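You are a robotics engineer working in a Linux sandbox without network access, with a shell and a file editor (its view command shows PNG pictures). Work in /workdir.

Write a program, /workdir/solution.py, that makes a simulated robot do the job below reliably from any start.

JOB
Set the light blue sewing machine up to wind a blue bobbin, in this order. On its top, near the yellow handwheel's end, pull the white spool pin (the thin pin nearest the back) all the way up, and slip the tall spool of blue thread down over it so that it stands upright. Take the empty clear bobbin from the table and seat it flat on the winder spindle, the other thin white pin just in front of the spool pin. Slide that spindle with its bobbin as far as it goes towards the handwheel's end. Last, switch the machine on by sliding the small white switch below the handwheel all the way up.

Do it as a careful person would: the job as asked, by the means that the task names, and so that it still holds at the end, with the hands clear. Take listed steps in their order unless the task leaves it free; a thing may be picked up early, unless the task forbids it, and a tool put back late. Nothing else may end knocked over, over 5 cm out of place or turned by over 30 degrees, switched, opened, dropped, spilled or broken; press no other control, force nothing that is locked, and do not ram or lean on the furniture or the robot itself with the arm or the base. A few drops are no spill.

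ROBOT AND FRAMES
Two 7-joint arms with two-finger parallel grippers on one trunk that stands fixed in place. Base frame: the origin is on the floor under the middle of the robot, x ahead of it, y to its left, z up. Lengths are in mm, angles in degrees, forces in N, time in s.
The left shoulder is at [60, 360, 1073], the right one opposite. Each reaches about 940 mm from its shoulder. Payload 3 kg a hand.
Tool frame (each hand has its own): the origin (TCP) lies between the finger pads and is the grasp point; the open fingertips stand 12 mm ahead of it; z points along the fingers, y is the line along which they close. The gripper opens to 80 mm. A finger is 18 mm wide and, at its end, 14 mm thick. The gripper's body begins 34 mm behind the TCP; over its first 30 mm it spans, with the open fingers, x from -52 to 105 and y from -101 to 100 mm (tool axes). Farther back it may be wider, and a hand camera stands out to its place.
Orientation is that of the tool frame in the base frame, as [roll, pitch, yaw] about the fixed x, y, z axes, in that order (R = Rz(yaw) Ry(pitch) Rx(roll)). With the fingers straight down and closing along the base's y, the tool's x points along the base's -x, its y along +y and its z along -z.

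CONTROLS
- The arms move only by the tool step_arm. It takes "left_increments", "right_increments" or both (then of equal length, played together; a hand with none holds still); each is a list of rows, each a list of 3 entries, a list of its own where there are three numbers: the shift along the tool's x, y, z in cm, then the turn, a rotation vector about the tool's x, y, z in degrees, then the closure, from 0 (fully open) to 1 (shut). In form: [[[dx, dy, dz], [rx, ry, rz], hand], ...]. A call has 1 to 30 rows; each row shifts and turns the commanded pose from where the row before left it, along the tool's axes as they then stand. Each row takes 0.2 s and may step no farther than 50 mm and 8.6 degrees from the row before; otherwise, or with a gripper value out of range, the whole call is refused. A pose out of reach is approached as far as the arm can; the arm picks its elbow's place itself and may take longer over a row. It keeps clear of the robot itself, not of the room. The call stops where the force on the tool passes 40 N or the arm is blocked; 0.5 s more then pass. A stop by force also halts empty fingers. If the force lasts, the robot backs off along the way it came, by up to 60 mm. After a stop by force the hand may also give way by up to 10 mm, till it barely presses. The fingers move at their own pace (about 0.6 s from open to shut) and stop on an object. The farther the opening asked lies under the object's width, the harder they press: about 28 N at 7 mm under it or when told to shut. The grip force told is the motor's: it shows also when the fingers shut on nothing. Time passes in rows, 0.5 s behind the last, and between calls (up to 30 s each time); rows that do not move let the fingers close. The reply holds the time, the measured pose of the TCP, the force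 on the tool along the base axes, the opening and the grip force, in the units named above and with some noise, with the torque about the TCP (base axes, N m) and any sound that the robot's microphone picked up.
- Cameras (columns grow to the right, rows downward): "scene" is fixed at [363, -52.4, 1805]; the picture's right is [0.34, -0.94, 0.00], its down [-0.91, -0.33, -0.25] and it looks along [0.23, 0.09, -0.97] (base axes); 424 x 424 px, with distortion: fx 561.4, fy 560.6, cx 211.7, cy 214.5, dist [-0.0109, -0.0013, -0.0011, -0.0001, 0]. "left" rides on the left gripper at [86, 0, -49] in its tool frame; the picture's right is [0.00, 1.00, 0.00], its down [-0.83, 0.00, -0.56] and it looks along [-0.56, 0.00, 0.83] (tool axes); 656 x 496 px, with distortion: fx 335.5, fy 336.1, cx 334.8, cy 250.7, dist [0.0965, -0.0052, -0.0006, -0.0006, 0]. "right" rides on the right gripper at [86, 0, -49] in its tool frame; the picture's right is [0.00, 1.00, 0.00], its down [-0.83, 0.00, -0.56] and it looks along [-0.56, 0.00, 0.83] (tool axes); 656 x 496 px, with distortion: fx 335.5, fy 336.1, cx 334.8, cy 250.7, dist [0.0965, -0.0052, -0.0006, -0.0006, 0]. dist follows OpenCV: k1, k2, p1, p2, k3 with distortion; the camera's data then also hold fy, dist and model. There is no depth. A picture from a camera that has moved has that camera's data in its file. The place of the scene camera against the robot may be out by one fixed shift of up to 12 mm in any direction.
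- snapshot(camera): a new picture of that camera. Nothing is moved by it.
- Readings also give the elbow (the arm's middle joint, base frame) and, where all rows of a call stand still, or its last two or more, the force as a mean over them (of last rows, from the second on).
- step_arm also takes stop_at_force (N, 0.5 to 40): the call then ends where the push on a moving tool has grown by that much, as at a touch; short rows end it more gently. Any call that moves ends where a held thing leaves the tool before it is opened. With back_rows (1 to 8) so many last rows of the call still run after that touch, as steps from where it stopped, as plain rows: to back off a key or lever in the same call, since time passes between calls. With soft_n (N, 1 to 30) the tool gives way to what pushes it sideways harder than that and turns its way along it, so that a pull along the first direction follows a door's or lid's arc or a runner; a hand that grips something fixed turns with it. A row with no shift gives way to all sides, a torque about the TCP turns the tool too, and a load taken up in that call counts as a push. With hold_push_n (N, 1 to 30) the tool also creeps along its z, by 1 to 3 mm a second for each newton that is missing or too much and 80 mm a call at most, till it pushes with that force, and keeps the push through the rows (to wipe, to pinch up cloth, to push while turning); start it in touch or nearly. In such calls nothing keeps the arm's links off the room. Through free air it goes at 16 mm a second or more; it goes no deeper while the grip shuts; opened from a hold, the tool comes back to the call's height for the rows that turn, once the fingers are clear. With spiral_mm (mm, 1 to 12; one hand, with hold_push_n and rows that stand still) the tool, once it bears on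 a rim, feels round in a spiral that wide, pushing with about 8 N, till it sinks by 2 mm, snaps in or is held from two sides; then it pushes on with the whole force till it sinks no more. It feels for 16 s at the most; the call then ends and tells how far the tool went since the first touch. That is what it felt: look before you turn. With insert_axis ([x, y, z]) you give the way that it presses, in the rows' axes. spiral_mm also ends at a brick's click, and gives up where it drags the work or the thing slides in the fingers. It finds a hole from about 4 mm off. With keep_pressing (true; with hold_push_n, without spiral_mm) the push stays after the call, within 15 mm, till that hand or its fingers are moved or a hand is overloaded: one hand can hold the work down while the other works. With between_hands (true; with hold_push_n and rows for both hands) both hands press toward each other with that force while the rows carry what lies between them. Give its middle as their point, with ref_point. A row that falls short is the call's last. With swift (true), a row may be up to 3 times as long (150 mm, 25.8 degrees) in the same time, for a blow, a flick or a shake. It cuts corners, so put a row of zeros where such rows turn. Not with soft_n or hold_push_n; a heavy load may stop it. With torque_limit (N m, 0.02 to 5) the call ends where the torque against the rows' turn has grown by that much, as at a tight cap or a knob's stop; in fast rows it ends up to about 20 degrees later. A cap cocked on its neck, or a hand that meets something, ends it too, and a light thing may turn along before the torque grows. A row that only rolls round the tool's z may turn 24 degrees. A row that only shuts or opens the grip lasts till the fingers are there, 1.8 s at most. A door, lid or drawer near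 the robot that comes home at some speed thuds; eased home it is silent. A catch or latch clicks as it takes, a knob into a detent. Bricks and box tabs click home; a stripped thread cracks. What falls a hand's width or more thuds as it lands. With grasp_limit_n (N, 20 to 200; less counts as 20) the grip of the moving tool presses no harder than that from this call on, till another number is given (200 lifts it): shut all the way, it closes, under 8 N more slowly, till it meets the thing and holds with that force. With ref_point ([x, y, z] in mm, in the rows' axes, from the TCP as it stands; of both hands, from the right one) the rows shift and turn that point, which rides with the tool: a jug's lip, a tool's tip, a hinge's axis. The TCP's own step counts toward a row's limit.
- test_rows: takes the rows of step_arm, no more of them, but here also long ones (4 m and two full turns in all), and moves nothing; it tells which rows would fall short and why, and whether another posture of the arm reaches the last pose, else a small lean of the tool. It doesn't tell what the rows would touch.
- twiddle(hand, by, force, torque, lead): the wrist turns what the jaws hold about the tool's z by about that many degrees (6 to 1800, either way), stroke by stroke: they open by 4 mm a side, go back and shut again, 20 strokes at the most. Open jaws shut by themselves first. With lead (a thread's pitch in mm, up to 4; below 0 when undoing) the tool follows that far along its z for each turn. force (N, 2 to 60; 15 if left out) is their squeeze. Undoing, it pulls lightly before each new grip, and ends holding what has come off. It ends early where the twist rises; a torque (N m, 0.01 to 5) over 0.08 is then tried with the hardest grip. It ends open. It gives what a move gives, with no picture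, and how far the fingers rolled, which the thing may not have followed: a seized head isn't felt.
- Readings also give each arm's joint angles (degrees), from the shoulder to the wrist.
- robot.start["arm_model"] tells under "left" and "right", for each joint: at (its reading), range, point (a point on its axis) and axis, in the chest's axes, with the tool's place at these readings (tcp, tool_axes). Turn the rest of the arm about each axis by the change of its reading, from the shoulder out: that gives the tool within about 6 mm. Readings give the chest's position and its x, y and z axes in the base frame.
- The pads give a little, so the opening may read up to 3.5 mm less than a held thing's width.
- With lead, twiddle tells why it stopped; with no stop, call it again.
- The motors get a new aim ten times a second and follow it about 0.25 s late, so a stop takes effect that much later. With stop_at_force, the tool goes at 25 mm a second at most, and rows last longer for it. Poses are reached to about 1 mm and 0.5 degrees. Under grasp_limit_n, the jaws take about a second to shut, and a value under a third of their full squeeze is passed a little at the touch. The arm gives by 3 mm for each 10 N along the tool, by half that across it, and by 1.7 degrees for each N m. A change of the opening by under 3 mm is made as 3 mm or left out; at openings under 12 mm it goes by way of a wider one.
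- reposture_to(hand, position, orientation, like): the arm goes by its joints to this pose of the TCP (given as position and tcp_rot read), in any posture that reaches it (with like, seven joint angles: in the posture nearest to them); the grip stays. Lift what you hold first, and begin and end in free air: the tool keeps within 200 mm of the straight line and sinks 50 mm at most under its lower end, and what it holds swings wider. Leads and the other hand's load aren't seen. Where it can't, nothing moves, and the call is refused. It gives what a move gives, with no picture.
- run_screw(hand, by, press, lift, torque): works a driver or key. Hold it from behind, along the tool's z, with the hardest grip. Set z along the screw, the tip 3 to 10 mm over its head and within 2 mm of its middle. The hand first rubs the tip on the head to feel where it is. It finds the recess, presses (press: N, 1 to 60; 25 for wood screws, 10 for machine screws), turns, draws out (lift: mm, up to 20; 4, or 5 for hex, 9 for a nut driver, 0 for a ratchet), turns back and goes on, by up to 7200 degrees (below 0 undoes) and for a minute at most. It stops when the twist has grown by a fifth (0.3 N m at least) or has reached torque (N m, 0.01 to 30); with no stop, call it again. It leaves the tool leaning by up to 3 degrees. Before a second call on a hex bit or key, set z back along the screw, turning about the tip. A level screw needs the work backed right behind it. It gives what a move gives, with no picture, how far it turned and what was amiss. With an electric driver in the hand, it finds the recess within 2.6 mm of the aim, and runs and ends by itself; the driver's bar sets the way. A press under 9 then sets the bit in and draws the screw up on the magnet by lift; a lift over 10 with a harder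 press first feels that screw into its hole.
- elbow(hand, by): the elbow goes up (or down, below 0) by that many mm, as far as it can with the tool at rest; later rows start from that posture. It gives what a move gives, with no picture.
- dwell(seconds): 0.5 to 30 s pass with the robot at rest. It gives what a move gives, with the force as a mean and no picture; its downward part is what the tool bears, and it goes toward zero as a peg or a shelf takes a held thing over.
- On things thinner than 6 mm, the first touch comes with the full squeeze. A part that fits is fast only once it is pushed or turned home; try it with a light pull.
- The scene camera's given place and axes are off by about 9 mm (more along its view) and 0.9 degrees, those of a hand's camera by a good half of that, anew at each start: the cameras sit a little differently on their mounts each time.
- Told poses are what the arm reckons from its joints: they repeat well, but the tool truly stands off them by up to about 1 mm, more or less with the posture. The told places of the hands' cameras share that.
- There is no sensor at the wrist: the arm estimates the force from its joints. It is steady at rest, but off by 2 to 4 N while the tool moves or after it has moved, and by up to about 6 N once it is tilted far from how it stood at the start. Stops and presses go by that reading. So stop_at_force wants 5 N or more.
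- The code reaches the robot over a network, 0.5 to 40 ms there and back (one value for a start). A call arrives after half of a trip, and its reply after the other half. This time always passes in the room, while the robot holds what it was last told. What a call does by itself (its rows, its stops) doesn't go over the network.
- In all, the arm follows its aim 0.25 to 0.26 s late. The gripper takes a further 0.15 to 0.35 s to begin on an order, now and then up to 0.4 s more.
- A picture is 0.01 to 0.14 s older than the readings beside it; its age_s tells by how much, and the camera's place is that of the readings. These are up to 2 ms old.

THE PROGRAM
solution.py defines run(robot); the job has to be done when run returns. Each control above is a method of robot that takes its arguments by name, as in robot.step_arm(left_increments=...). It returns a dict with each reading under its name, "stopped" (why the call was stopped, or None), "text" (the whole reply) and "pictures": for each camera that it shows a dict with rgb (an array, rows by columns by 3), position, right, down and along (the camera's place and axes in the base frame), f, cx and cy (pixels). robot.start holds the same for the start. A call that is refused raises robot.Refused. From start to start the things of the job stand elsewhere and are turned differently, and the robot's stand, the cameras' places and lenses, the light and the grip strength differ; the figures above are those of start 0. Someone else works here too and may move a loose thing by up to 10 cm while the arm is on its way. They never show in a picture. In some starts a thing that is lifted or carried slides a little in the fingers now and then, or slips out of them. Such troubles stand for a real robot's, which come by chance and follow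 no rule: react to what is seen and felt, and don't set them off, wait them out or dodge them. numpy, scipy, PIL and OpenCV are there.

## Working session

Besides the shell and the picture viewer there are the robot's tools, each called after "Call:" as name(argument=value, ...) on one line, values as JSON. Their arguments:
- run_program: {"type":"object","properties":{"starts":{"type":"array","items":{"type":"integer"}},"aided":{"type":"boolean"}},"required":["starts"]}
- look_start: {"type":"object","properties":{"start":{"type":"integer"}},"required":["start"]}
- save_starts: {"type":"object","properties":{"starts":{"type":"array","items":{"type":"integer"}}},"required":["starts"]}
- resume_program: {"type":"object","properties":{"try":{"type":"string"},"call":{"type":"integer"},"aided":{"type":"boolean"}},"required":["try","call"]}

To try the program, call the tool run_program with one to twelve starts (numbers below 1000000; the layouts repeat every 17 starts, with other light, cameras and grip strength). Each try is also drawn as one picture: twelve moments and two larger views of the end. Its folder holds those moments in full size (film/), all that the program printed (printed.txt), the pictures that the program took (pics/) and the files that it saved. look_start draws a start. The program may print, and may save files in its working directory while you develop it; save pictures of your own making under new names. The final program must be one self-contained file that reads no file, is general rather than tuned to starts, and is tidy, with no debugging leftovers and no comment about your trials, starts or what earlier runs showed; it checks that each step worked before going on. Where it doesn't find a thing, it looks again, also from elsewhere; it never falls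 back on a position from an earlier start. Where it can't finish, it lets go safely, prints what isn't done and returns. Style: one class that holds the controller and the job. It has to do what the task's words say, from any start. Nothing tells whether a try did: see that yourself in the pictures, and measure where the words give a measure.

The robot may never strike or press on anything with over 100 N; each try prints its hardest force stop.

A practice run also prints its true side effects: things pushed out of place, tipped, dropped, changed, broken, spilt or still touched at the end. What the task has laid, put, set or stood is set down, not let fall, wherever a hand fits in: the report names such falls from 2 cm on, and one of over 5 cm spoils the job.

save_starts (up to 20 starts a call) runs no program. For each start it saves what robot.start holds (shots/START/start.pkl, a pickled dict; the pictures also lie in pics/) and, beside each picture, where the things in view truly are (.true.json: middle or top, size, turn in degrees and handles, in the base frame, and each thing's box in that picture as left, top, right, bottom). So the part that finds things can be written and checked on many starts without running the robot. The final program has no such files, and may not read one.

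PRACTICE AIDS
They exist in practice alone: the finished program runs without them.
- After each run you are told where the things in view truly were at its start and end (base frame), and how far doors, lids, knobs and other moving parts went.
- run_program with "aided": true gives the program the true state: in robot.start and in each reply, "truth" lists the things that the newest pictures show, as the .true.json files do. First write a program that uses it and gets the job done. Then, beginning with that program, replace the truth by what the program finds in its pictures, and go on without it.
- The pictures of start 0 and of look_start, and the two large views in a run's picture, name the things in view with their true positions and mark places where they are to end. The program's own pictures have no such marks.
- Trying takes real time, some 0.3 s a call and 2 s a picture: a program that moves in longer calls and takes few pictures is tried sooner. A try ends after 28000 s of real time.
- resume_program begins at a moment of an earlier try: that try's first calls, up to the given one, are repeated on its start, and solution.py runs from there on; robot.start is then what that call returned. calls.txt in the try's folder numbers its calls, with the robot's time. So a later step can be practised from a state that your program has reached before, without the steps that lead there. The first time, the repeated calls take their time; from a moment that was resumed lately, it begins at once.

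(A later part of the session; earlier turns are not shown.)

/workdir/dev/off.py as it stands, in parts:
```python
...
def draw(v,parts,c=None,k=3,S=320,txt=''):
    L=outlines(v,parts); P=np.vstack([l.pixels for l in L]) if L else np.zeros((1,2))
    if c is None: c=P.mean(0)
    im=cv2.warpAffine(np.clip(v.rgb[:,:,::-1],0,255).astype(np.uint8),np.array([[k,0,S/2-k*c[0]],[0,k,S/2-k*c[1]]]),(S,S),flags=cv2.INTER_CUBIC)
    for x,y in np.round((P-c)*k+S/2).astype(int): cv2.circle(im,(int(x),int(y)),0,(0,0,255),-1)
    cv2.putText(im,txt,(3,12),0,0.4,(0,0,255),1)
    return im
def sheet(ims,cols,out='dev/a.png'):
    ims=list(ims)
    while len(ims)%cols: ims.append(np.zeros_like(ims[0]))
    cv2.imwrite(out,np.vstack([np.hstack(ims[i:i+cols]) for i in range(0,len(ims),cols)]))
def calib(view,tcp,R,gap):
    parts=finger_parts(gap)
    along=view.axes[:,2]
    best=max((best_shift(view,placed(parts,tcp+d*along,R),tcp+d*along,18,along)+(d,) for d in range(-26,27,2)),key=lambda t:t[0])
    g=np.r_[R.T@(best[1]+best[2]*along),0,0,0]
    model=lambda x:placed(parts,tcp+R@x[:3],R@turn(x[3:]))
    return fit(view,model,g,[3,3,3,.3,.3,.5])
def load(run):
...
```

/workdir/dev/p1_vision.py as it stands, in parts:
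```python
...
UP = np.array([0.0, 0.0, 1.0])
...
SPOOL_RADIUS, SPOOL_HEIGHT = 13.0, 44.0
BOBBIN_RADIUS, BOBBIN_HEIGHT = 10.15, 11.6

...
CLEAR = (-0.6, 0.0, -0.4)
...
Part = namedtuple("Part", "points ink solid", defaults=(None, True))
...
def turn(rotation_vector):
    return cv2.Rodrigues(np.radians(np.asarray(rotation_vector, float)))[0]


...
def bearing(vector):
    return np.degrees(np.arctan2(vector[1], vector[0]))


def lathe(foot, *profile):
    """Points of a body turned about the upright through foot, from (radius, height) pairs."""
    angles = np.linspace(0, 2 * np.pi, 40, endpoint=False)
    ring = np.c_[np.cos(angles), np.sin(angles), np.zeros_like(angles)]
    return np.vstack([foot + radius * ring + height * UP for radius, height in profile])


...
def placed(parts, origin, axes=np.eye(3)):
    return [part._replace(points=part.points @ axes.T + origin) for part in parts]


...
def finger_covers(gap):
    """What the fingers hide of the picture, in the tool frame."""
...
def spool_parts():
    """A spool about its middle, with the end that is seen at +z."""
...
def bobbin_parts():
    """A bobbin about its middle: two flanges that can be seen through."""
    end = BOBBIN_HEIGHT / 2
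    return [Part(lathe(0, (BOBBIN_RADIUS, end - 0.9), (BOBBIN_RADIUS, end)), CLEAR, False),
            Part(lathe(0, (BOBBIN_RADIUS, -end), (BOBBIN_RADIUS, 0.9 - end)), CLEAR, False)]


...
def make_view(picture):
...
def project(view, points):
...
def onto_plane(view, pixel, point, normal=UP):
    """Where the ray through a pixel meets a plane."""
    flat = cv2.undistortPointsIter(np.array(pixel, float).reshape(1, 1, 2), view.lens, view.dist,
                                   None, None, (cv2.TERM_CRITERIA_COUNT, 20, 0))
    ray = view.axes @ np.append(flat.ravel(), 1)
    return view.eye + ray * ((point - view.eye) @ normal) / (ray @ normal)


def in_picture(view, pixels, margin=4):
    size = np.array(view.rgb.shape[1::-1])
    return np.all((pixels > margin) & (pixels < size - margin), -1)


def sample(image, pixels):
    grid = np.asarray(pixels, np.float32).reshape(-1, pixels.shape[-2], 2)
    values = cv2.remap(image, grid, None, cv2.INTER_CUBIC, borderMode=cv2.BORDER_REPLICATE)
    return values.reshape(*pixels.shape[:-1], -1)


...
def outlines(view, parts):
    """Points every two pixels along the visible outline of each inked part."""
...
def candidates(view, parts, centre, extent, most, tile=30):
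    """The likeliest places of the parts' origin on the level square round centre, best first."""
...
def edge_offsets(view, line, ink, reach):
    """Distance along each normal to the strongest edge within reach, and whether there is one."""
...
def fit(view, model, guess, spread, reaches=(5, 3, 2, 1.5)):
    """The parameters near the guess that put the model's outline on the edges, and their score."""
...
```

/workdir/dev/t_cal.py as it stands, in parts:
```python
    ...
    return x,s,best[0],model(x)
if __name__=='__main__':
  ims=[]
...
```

View /workdir/dev/a.png

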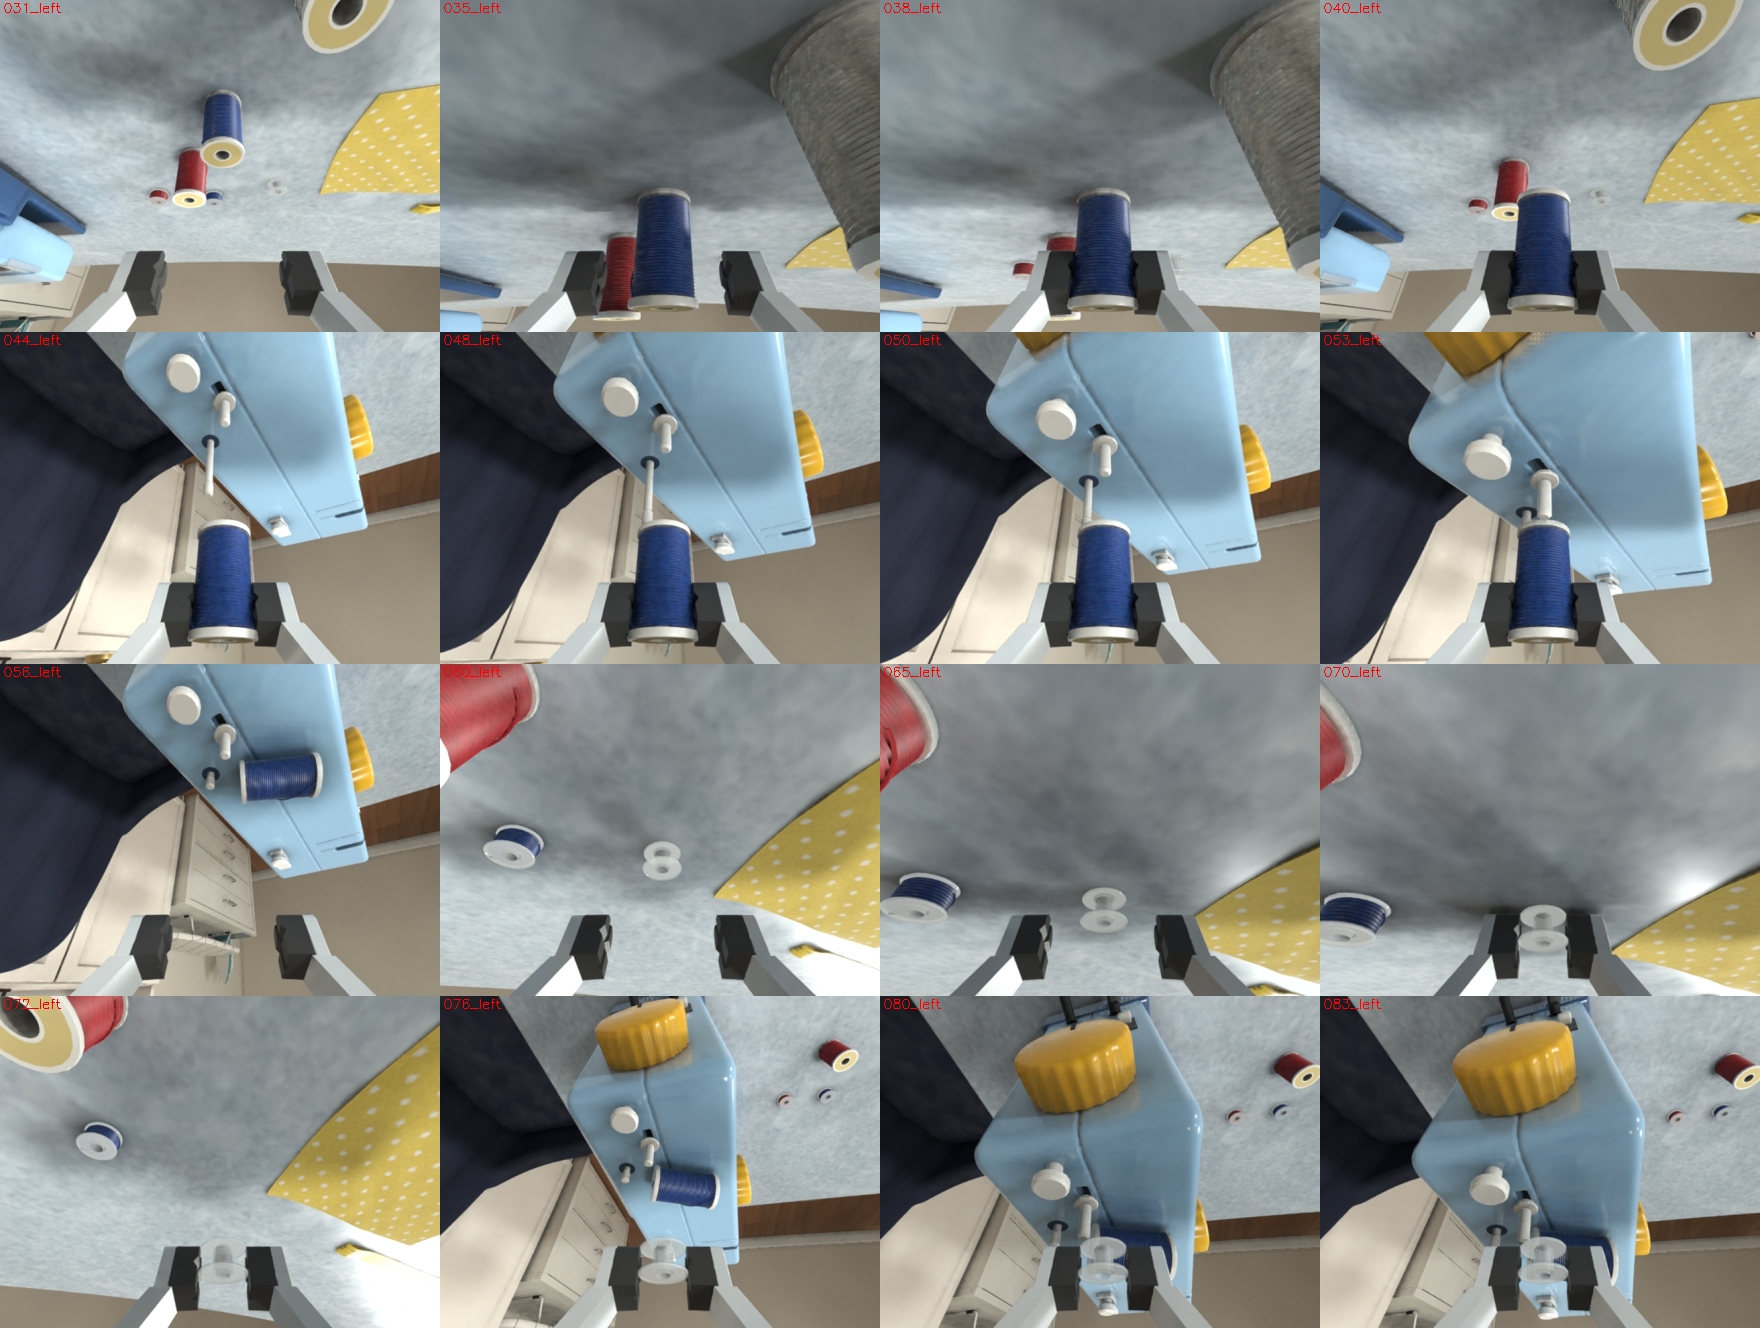

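```bash
cd /workdir && sed -i 's/BOBBIN_RADIUS, BOBBIN_HEIGHT = 10.15, 11.6/BOBBIN_RADIUS, BOBBIN_HEIGHT = 10.0, 11.6/' dev/p1_vision.py && cat > dev/t_col.py <<'EOF'
exec(open('dev/off.py').read())
d=pickle.load(open('shots/0/start.pkl','rb')); print(list(d)); 
for h in('left','right'): print(d['arm_model'][h] if h=='left' else [j['range'] for j in d['arm_model'][h]['joints']] if 'joints' in d['arm_model'][h] else '')
import json
def blue_patch(view):
    pixels=view.rgb.reshape(-1,3)
    grey=np.median(pixels[pixels.sum(1)>np.median(pixels.sum(1))],0)
    red,green,blue=np.moveaxis(view.rgb/grey,2,0)
    mask=((blue>1.2*red)&(green>1.08*red)&(blue>0.75)).astype(np.uint8)
    n,_,st,cen=cv2.connectedComponentsWithStats(cv2.morphologyEx(mask,cv2.MORPH_CLOSE,np.ones((5,5),np.uint8)))
    o=np.argsort(-st[1:,4])+1
    return cen[o[0]],st[o[:2],4]
for s in range(17):
    d=pickle.load(open(f'shots/{s}/start.pkl','rb')); v=make_view(d['pictures']['scene'])
    T=json.load(open(glob.glob(f'shots/{s}/pics/*scene.true.json')[0]))['things']
    pin=[t for t in T if t['name']=='spool pin seat']
    c,a=blue_patch(v); print(s,onto_plane(v,c,950*UP)-(pin[0]['top'] if pin else 0),a)
def tint(view,foot,radius,height,surround):
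    toward=np.radians(bearing(view.eye-foot)+np.linspace(-50,50,9))
    ring=np.c_[np.cos(toward),np.sin(toward),0*toward]
    inner=np.median(sample(view.rgb,project(view,foot+radius*ring+height*UP)),0)
    outer=np.median(sample(view.rgb,project(view,lathe(foot,(surround,0)))),0)
    return inner/outer
for run in ['005_start1','005_start9','005_start11']:
    T,V=load(run); pin=T['pin']
    for k,v in V.items():
        if 'table' in k or 'bob' in k or 'spool' in k:
            for name,parts,c,h in(('spool',spool_parts(),T['spool'],22),('bob',bobbin_parts(),T['bob'],5.8)):
                c=np.r_[c[:2],750+h]; out=[]
                for q in candidates(v,parts,np.r_[pin[:2]+[40,280],750+h],180,8):
                    x,s=fit(v,lambda x: placed(parts,x),q,[3,3,1])
                    if s>.55 and in_picture(v,project(v,x),20):
                        f=x-h*UP
                        out.append((round(s,2),np.round(x-c)[:2].tolist(),tint(v,f,12,12,30) if name=='spool' else tint(v,f,7.5,3,17)))
                print(run,k,name,*out)
EOF
python3 dev/t_col.py
```

```text
['stopped', 'text', 'clock', 'left_position', 'left_tcp_rot', 'left_contact_force', 'left_wrist_torque', 'left_finger_gap', 'left_grasp_force', 'left_joint angles', 'left_elbow', 'right_position', 'right_tcp_rot', 'right_contact_force', 'right_wrist_torque', 'right_finger_gap', 'right_grasp_force', 'right_joint angles', 'right_elbow', 'chest position', 'chest axes', 'pictures', 'arm_model']
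{'at': [5.74, -5.83, 5.44, 106.77, 0.63, 78.99, 10.99], 'range': [[-164.0, 164.0], [-99.0, 99.0], [-164.0, 164.0], [6.0, 174.0], [-164.0, 164.0], [-33.0, 179.0], [-209.0, 119.0]], 'point': [[60.0, 360.0, 0.0], [60.0, 360.0, 0.0], [28.1, 363.2, 314.4], [108.6, 347.3, 322.7], [493.8, 271.2, 330.7], [493.8, 271.2, 330.7], [580.2, 254.2, 223.7]], 'axis': [[0.0, 0.0, -1.0], [0.1001, 0.995, 0.0], [0.1011, -0.0102, -0.9948], [0.1934, 0.9811, 0.0096], [-0.9635, 0.1881, 0.1902], [0.1914, 0.9815, -0.0012], [-0.0004, 0.0013, 1.0]], 'slides': [False, False, False, False, False, False, False], 'tcp': [580.3, 254.1, 123.7], 'tool_axes': [[-1.0, 0.0007, -0.0004], [0.0007, 1.0, -0.0013], [0.0004, -0.0013, -1.0]]}

0 [ 97.85  42.33 -36.  ] [8716   48]
1 [ 49.35  31.93 -36.  ] [9522  151]
2 [ 78.58  59.83 -36.  ] [10986     2]
3 [ 65.28  51.5  -36.  ] [11151     1]
4 [ 70.15  28.26 -36.  ] [9334   96]
5 [ 64.64  53.9  -36.  ] [3890   61]
6 [101.9  27.2 -36. ] [7486   88]
7 [ 63.67  43.52 -36.  ] [13742     1]
8 [ 72.12  31.17 -36.  ] [9288]
9 [ 87.66  35.64 -36.  ] [9571   22]
10 [ 91.67  30.88 -36.  ] [11294     5]
11 [ 62.92  27.64 -36.  ] [8881]
12 [ 93.65  29.58 -36.  ] [9544    8]
13 [ 80.15  30.39 -36.  ] [13443]
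14 [ 25.58   1.14 -36.  ] [3750   75]
15 [ 92.9   23.45 -36.  ] [10408    40]
16 [ 80.66  56.4  -36.  ] [7006   61]
005_start1 10_left_table spool (0.83, [61.0, -16.0], array([1.1 , 0.42, 0.43], dtype=float32))
005_start1 10_left_table bob (0.88, [-1.0, -0.0], array([1.48, 1.44, 1.4 ], dtype=float32)) (0.7, [23.0, -61.0], array([0.98, 0.95, 1.01], dtype=float32)) (0.68, [18.0, -121.0], array([1.05, 0.78, 0.76], dtype=float32))
005_start1 11_left_table spool (0.82, [62.0, -16.0], array([1.14, 0.45, 0.46], dtype=float32)) (0.62, [235.0, 173.0], array([0.27, 0.27, 0.27], dtype=float32)) (0.6, [220.0, 173.0], array([0.32, 0.32, 0.31], dtype=float32))
005_start1 11_left_table bob (0.88, [-1.0, -0.0], array([1.52, 1.47, 1.42], dtype=float32)) (0.7, [23.0, -61.0], array([0.76, 0.81, 0.91], dtype=float32)) (0.64, [18.0, -121.0], array([1.05, 0.51, 0.51], dtype=float32))
005_start1 12_left_table spool (0.87, [0.0, -1.0], array([0.36, 0.49, 0.81], dtype=float32)) (0.76, [62.0, -16.0], array([0.85, 0.24, 0.26], dtype=float32)) (0.59, [206.0, -121.0], array([0.32, 0.31, 0.3 ], dtype=float32)) (0.62, [228.0, 127.0], array([0.49, 0.5 , 0.49], dtype=float32))
005_start1 12_left_table bob (0.67, [-0.0, -0.0], array([1.22, 1.18, 1.15], dtype=float32)) (0.61, [18.0, -121.0], array([0.79, 0.36, 0.35], dtype=float32)) (0.61, [23.0, -61.0], array([0.34, 0.39, 0.58], dtype=float32))
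005_start1 13_left_bob spool (0.86, [62.0, -15.0], array([1.04, 0.32, 0.37], dtype=float32)) (0.58, [212.0, 205.0], array([0.24, 0.23, 0.22], dtype=float32))
005_start1 13_left_bob bob (0.72, [23.0, -60.0], array([0.32, 0.42, 0.69], dtype=float32)) (0.74, [-1.0, 1.0], array([1.34, 1.3 , 1.27], dtype=float32)) (0.69, [19.0, -120.0], array([0.88, 0.38, 0.38], dtype=float32))
005_start1 14_left_spool spool (0.83, [0.0, -1.0], array([0.39, 0.51, 0.84], dtype=float32)) (0.63, [62.0, -17.0], array([0.74, 0.35, 0.34], dtype=float32))
005_start1 14_left_spool bob
005_start9 10_left_table spool (0.84, [66.0, -26.0], array([1.05, 0.43, 0.41], dtype=float32))
005_start9 10_left_table bob (0.85, [0.0, -1.0], array([1.66, 1.62, 1.55], dtype=float32)) (0.69, [-1.0, -101.0], array([1.16, 0.83, 0.8 ], dtype=float32)) (0.76, [3.0, -41.0], array([1.27, 1.24, 1.24], dtype=float32))
005_start9 11_left_table spool (0.82, [66.0, -26.0], array([1.14, 0.39, 0.41], dtype=float32))
005_start9 11_left_table bob (0.85, [0.0, -1.0], array([1.7 , 1.66, 1.58], dtype=float32)) (0.71, [3.0, -41.0], array([0.8 , 0.84, 1.03], dtype=float32)) (0.67, [-1.0, -101.0], array([1.04, 0.48, 0.47], dtype=float32))
005_start9 12_left_table spool (0.92, [0.0, -1.0], array([1.72, 1.62, 1.48], dtype=float32)) (0.75, [66.0, -25.0], array([0.96, 0.25, 0.26], dtype=float32)) (0.64, [273.0, -168.0], array([0.32, 0.3 , 0.29], dtype=float32))
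005_start9 12_left_table bob (0.68, [1.0, 0.0], array([1.27, 1.24, 1.19], dtype=float32)) (0.65, [-1.0, -100.0], array([0.78, 0.29, 0.28], dtype=float32)) (0.64, [3.0, -40.0], array([0.29, 0.35, 0.56], dtype=float32))
005_start9 13_left_bob spool
005_start9 13_left_bob bob (0.77, [2.0, -0.0], array([1.58, 1.54, 1.49], dtype=float32)) (0.69, [4.0, -41.0], array([0.35, 0.43, 0.7 ], dtype=float32)) (0.65, [0.0, -101.0], array([0.95, 0.43, 0.42], dtype=float32))
005_start9 14_left_spool spool (0.68, [65.0, -25.0], array([0.72, 0.21, 0.21], dtype=float32)) (0.8, [1.0, -1.0], array([0.39, 0.51, 0.83], dtype=float32))
005_start9 14_left_spool bob
005_start11 10_left_table spool (0.87, [76.0, -23.0], array([1.12, 0.37, 0.36], dtype=float32))
005_start11 10_left_table bob (0.84, [0.0, 0.0], array([1.42, 1.38, 1.35], dtype=float32)) (0.71, [9.0, -65.0], array([0.75, 0.75, 0.81], dtype=float32)) (0.68, [4.0, -124.0], array([0.93, 0.6 , 0.56], dtype=float32))
005_start11 11_left_table spool (0.83, [75.0, -21.0], array([1.17, 0.44, 0.45], dtype=float32))
005_start11 11_left_table bob (0.85, [-2.0, 1.0], array([1.47, 1.43, 1.39], dtype=float32)) (0.68, [7.0, -63.0], array([0.49, 0.56, 0.85], dtype=float32)) (0.66, [3.0, -122.0], array([1.05, 0.48, 0.46], dtype=float32))
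005_start11 12_left_table spool (0.76, [75.0, -23.0], array([0.89, 0.23, 0.23], dtype=float32)) (0.92, [0.0, -1.0], array([1.53, 1.44, 1.38], dtype=float32)) (0.62, [261.0, 171.0], array([0.3 , 0.28, 0.27], dtype=float32))
005_start11 12_left_table bob (0.69, [0.0, -0.0], array([1.14, 1.12, 1.09], dtype=float32)) (0.61, [4.0, -125.0], array([0.79, 0.27, 0.26], dtype=float32)) (0.6, [9.0, -65.0], array([0.23, 0.3 , 0.51], dtype=float32))
005_start11 13_left_bob spool
005_start11 13_left_bob bob (0.7, [11.0, -66.0], array([0.34, 0.43, 0.7 ], dtype=float32)) (0.79, [2.0, 0.0], array([1.37, 1.33, 1.29], dtype=float32))
005_start11 14_left_spool spool (0.74, [75.0, -23.0], array([0.82, 0.22, 0.22], dtype=float32)) (0.8, [1.0, -0.0], array([0.35, 0.42, 0.69], dtype=float32))
005_start11 14_left_spool bob
```

```bash
cd /workdir && cat > dev/t_held.py <<'EOF'
exec(open('dev/off.py').read())
d=pickle.load(open('shots/0/start.pkl','rb')); h='left'
v0=make_view(d['pictures'][h]); R=Rotation.from_euler('xyz',d[h+'_tcp_rot'],degrees=True).as_matrix(); P=np.array(d[h+'_position'])
mt,Mt=R.T@(v0.eye-P),R.T@v0.axes
x,sc=calib(v0,P,R,80); Q=turn(x[3:]); m,M=Q.T@(mt-x[:3]),Q.T@Mt; print(x,sc)
ims=[]
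for n,gap in [(7,24.3),(8,24.3),(9,24.3),(10,24.3),(11,24.3),(16,19.4),(17,19.4),(18,19.4),(19,19.4),(20,19.4)]:
    v=make_view(pickle.load(open(f'runs/004_start0/snap_{n:02d}_left_.pkl','rb'))['pic']); Rr=v.axes@Mt.T; Pp=v.eye-Rr@mt
    v.eye,v.axes=Pp+Rr@m,Rr@M
    v.covers=[c@Rr.T+Pp for c in finger_covers(gap)]
    parts=spool_parts() if gap>22 else bobbin_parts(); c=Pp-(15 if gap>22 else 8.6)*UP
    model=lambda x: placed(parts,c+x[:3],turn([x[3],x[4],0]))
    x,s=fit(v,model,np.zeros(5),[2,2,2,3,3]); Rz=turn(bearing(-Rr[:,0])*UP)
    print(n,Rz.T@x[:3],Rz.T@np.r_[x[3:],0],round(s,2)); ims.append(draw(v,model(x),k=1.7 if gap>22 else 3.5,S=350))
sheet(ims,5)
EOF
python3 dev/t_held.py
```

```text
[-2.   -0.03 -1.51 -0.01 -0.17  0.24] 0.839144766330719
7 [ 0.04 -0.07 -0.5 ] [-0.03 -0.35  0.  ] 0.68
8 [-0.02  0.03 -0.52] [ 0.4  -0.23  0.  ] 0.71
9 [ 0.08  0.03 -0.54] [ 0.27 -0.55  0.  ] 0.7
10 [ 0.08  0.   -0.53] [ 0.3 -0.4  0. ] 0.67
11 [-0.02 -0.03 -0.54] [0.17 0.21 0.  ] 0.67
16 [ 4.2  -0.17 -1.8 ] [ 0.75 -0.73  0.  ] 0.8
17 [ 5.48  0.41 -1.87] [ 1.1  -2.24  0.  ] 0.31
18 [ 4.71 -0.43 -1.95] [-0.72 -0.43  0.  ] 0.69
19 [ 2.5  -0.03 -0.87] [ 0.13 -1.1   0.  ] 0.58
20 [ 2.6   0.05 -0.9 ] [-0.31 -1.02  0.  ] 0.56
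```

View /workdir/dev/a.png

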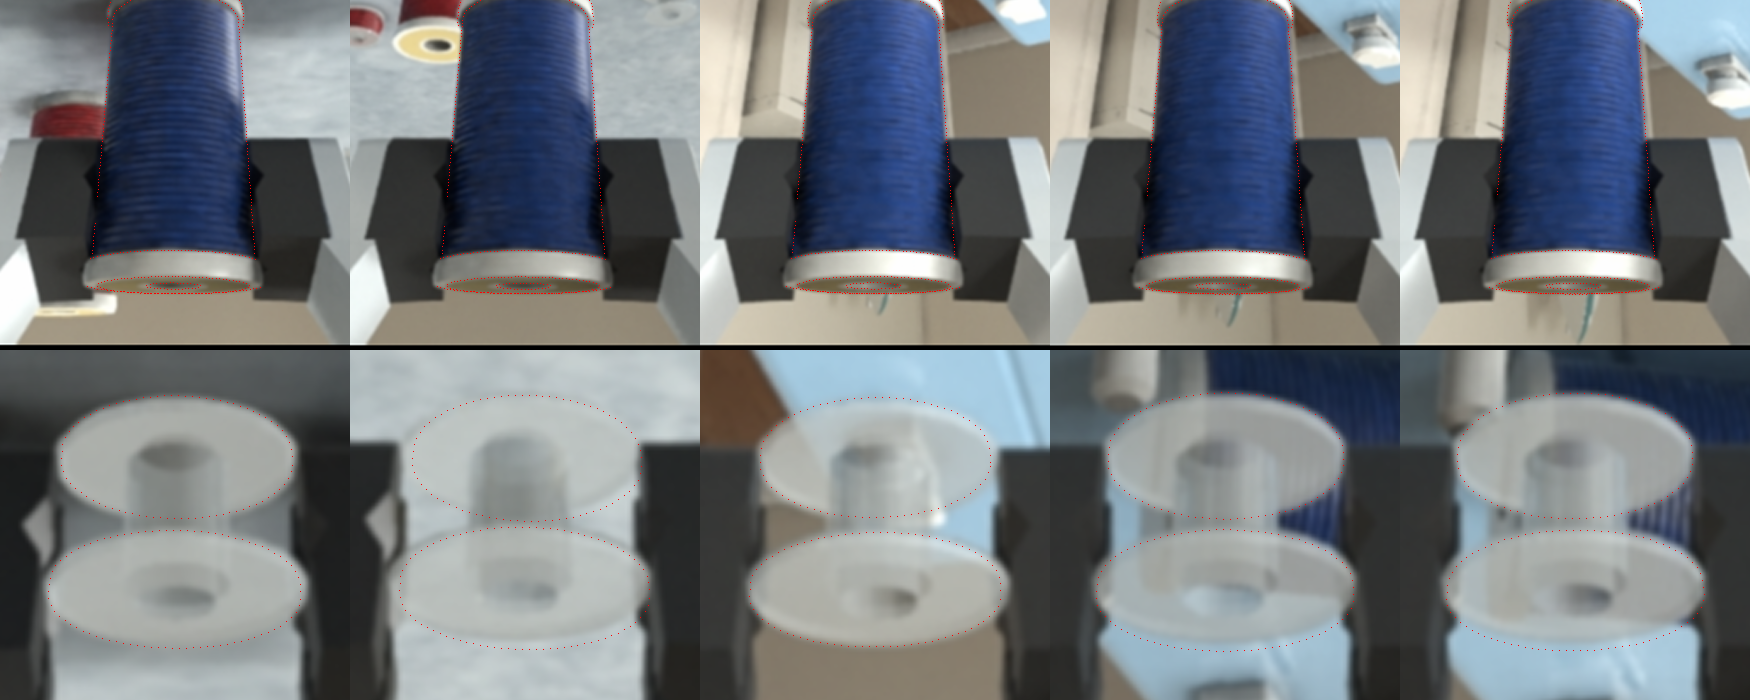

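```bash
cd /workdir && cat > dev/t_dim.py <<'EOF'
exec(open('dev/off.py').read())
def multifit(views,model,guess,spread,reaches=(4,3,2,1.5,1.5)):
    guess, spread = np.array(guess, float), np.array(spread, float); values=guess.copy()
    for reach in reaches:
        S,O,W=[],[],[]
        for i,view in enumerate(views):
            parts=model(values,i); lines=outlines(view,parts)
            offsets,valid=(np.concatenate(c) for c in zip(*[edge_offsets(view,l,parts[l.index].ink,reach) for l in lines]))
            def advance(trial):
                moved, shifts = model(trial,i), []
                for line in lines:
                    uv = project(view, moved[line.index].points)
                    shifts.append(((uv[line.first] + line.share * (uv[line.second] - uv[line.first]) - line.pixels) * line.normals).sum(1))
                return np.concatenate(shifts)
            S.append(np.stack([advance(values + 0.01 * u) / 0.01 for u in np.eye(len(values))], 1)); O.append(offsets); W.append(valid)
        slopes,offsets,valid=np.vstack(S),np.concatenate(O),np.concatenate(W); step=np.zeros_like(values)
        for width in (1.0, 0.5, 0.3, 0.3):
            weights = valid / (1 + ((offsets - slopes @ step) / (width * reach)) ** 2)
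            step = np.linalg.solve(slopes.T @ (slopes * weights[:, None]) + np.diag(spread ** -2), slopes.T @ (weights * offsets) + (guess - values) / spread ** 2)
        values+=step
    return values,np.sqrt(np.average((offsets-slopes@step)**2,weights=weights))
if __name__=='__main__':
  d=pickle.load(open('shots/0/start.pkl','rb')); h='left'
  v0=make_view(d['pictures'][h]); R=Rotation.from_euler('xyz',d[h+'_tcp_rot'],degrees=True).as_matrix(); P=np.array(d[h+'_position'])
  mt,Mt=R.T@(v0.eye-P),R.T@v0.axes
  x,sc=calib(v0,P,R,80); Q=turn(x[3:]); m,M=Q.T@(mt-x[:3]),Q.T@Mt
  V=[]
  for n in (14,15,16):
    v=make_view(pickle.load(open(f'runs/004_start0/snap_{n:02d}_left_.pkl','rb'))['pic']); Rr=v.axes@Mt.T; Pp=v.eye-Rr@mt
    v.eye,v.axes=Pp+Rr@m,Rr@M; V.append(v); print(Pp)
  def bob(R,H,t): return [Part(lathe(0,(R,H/2-t),(R,H/2)),CLEAR,False),Part(lathe(0,(R,-H/2),(R,t-H/2)),CLEAR,False)]
  c=np.array([745,207,755.8])
  for spread in ([2,2,2,1,1,1,1e-3,1e-3],[2,2,2,1,1,1,2,2]):
    model=lambda x,i: placed(bob(*x[3:6]),c+x[:3]+(np.r_[x[6:8],0] if i==2 else 0))
    x,r=multifit(V,model,[0,0,0,10,11.6,.7,0,0],spread); print(x,r)
  ims=[draw(v,model(x,i),k=6,S=580) for i,v in enumerate(V)]
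  for run in ['005_start1','005_start9','005_start11']:
    T,W=load(run); W=[W[k] for k in W if k[:2] in('10','11','12','13')]; c=np.r_[T['bob'][:2],755.8]
    model=lambda x,i: placed(bob(*x[3:6]),c+np.r_[x[6+2*i:8+2*i],0])
    print(multifit(W,model,[0,0,0,10,11.6,.7]+[0]*8,[2,2,2,1,1,1]+[2]*8))
  sheet(ims,3)
EOF
python3 dev/t_dim.py
```

```text
[745.43 208.22 799.74]
[745.68 207.34 772.01]
[745.59 206.93 764.19]
[ 1.43  0.74 -0.69 10.12 10.6   0.53  0.   -0.  ] 0.32025386584034815
[ 1.36  0.79 -0.67 10.1  10.64  0.6   0.19 -0.44] 0.23301167610730014
(array([ 0.  ,  0.  ,  0.  , 10.04,  9.99, -0.26, -0.83, -0.36, -0.6 , -0.34, -0.99, -0.66, -1.49,  0.82]), np.float64(0.22273556528074914))
(array([ 0.  ,  0.  ,  0.  , 10.14, 10.29,  0.  ,  0.29, -1.  ,  0.31, -1.07,  0.14,  0.04,  1.18, -0.63]), np.float64(0.21686169534284158))
(array([ 0.  ,  0.  ,  0.  ,  9.99, 10.74,  0.46, -0.11,  0.19, -1.88,  1.45, -0.29, -0.42,  2.24,  0.16]), np.float64(0.27708997979536604))
```

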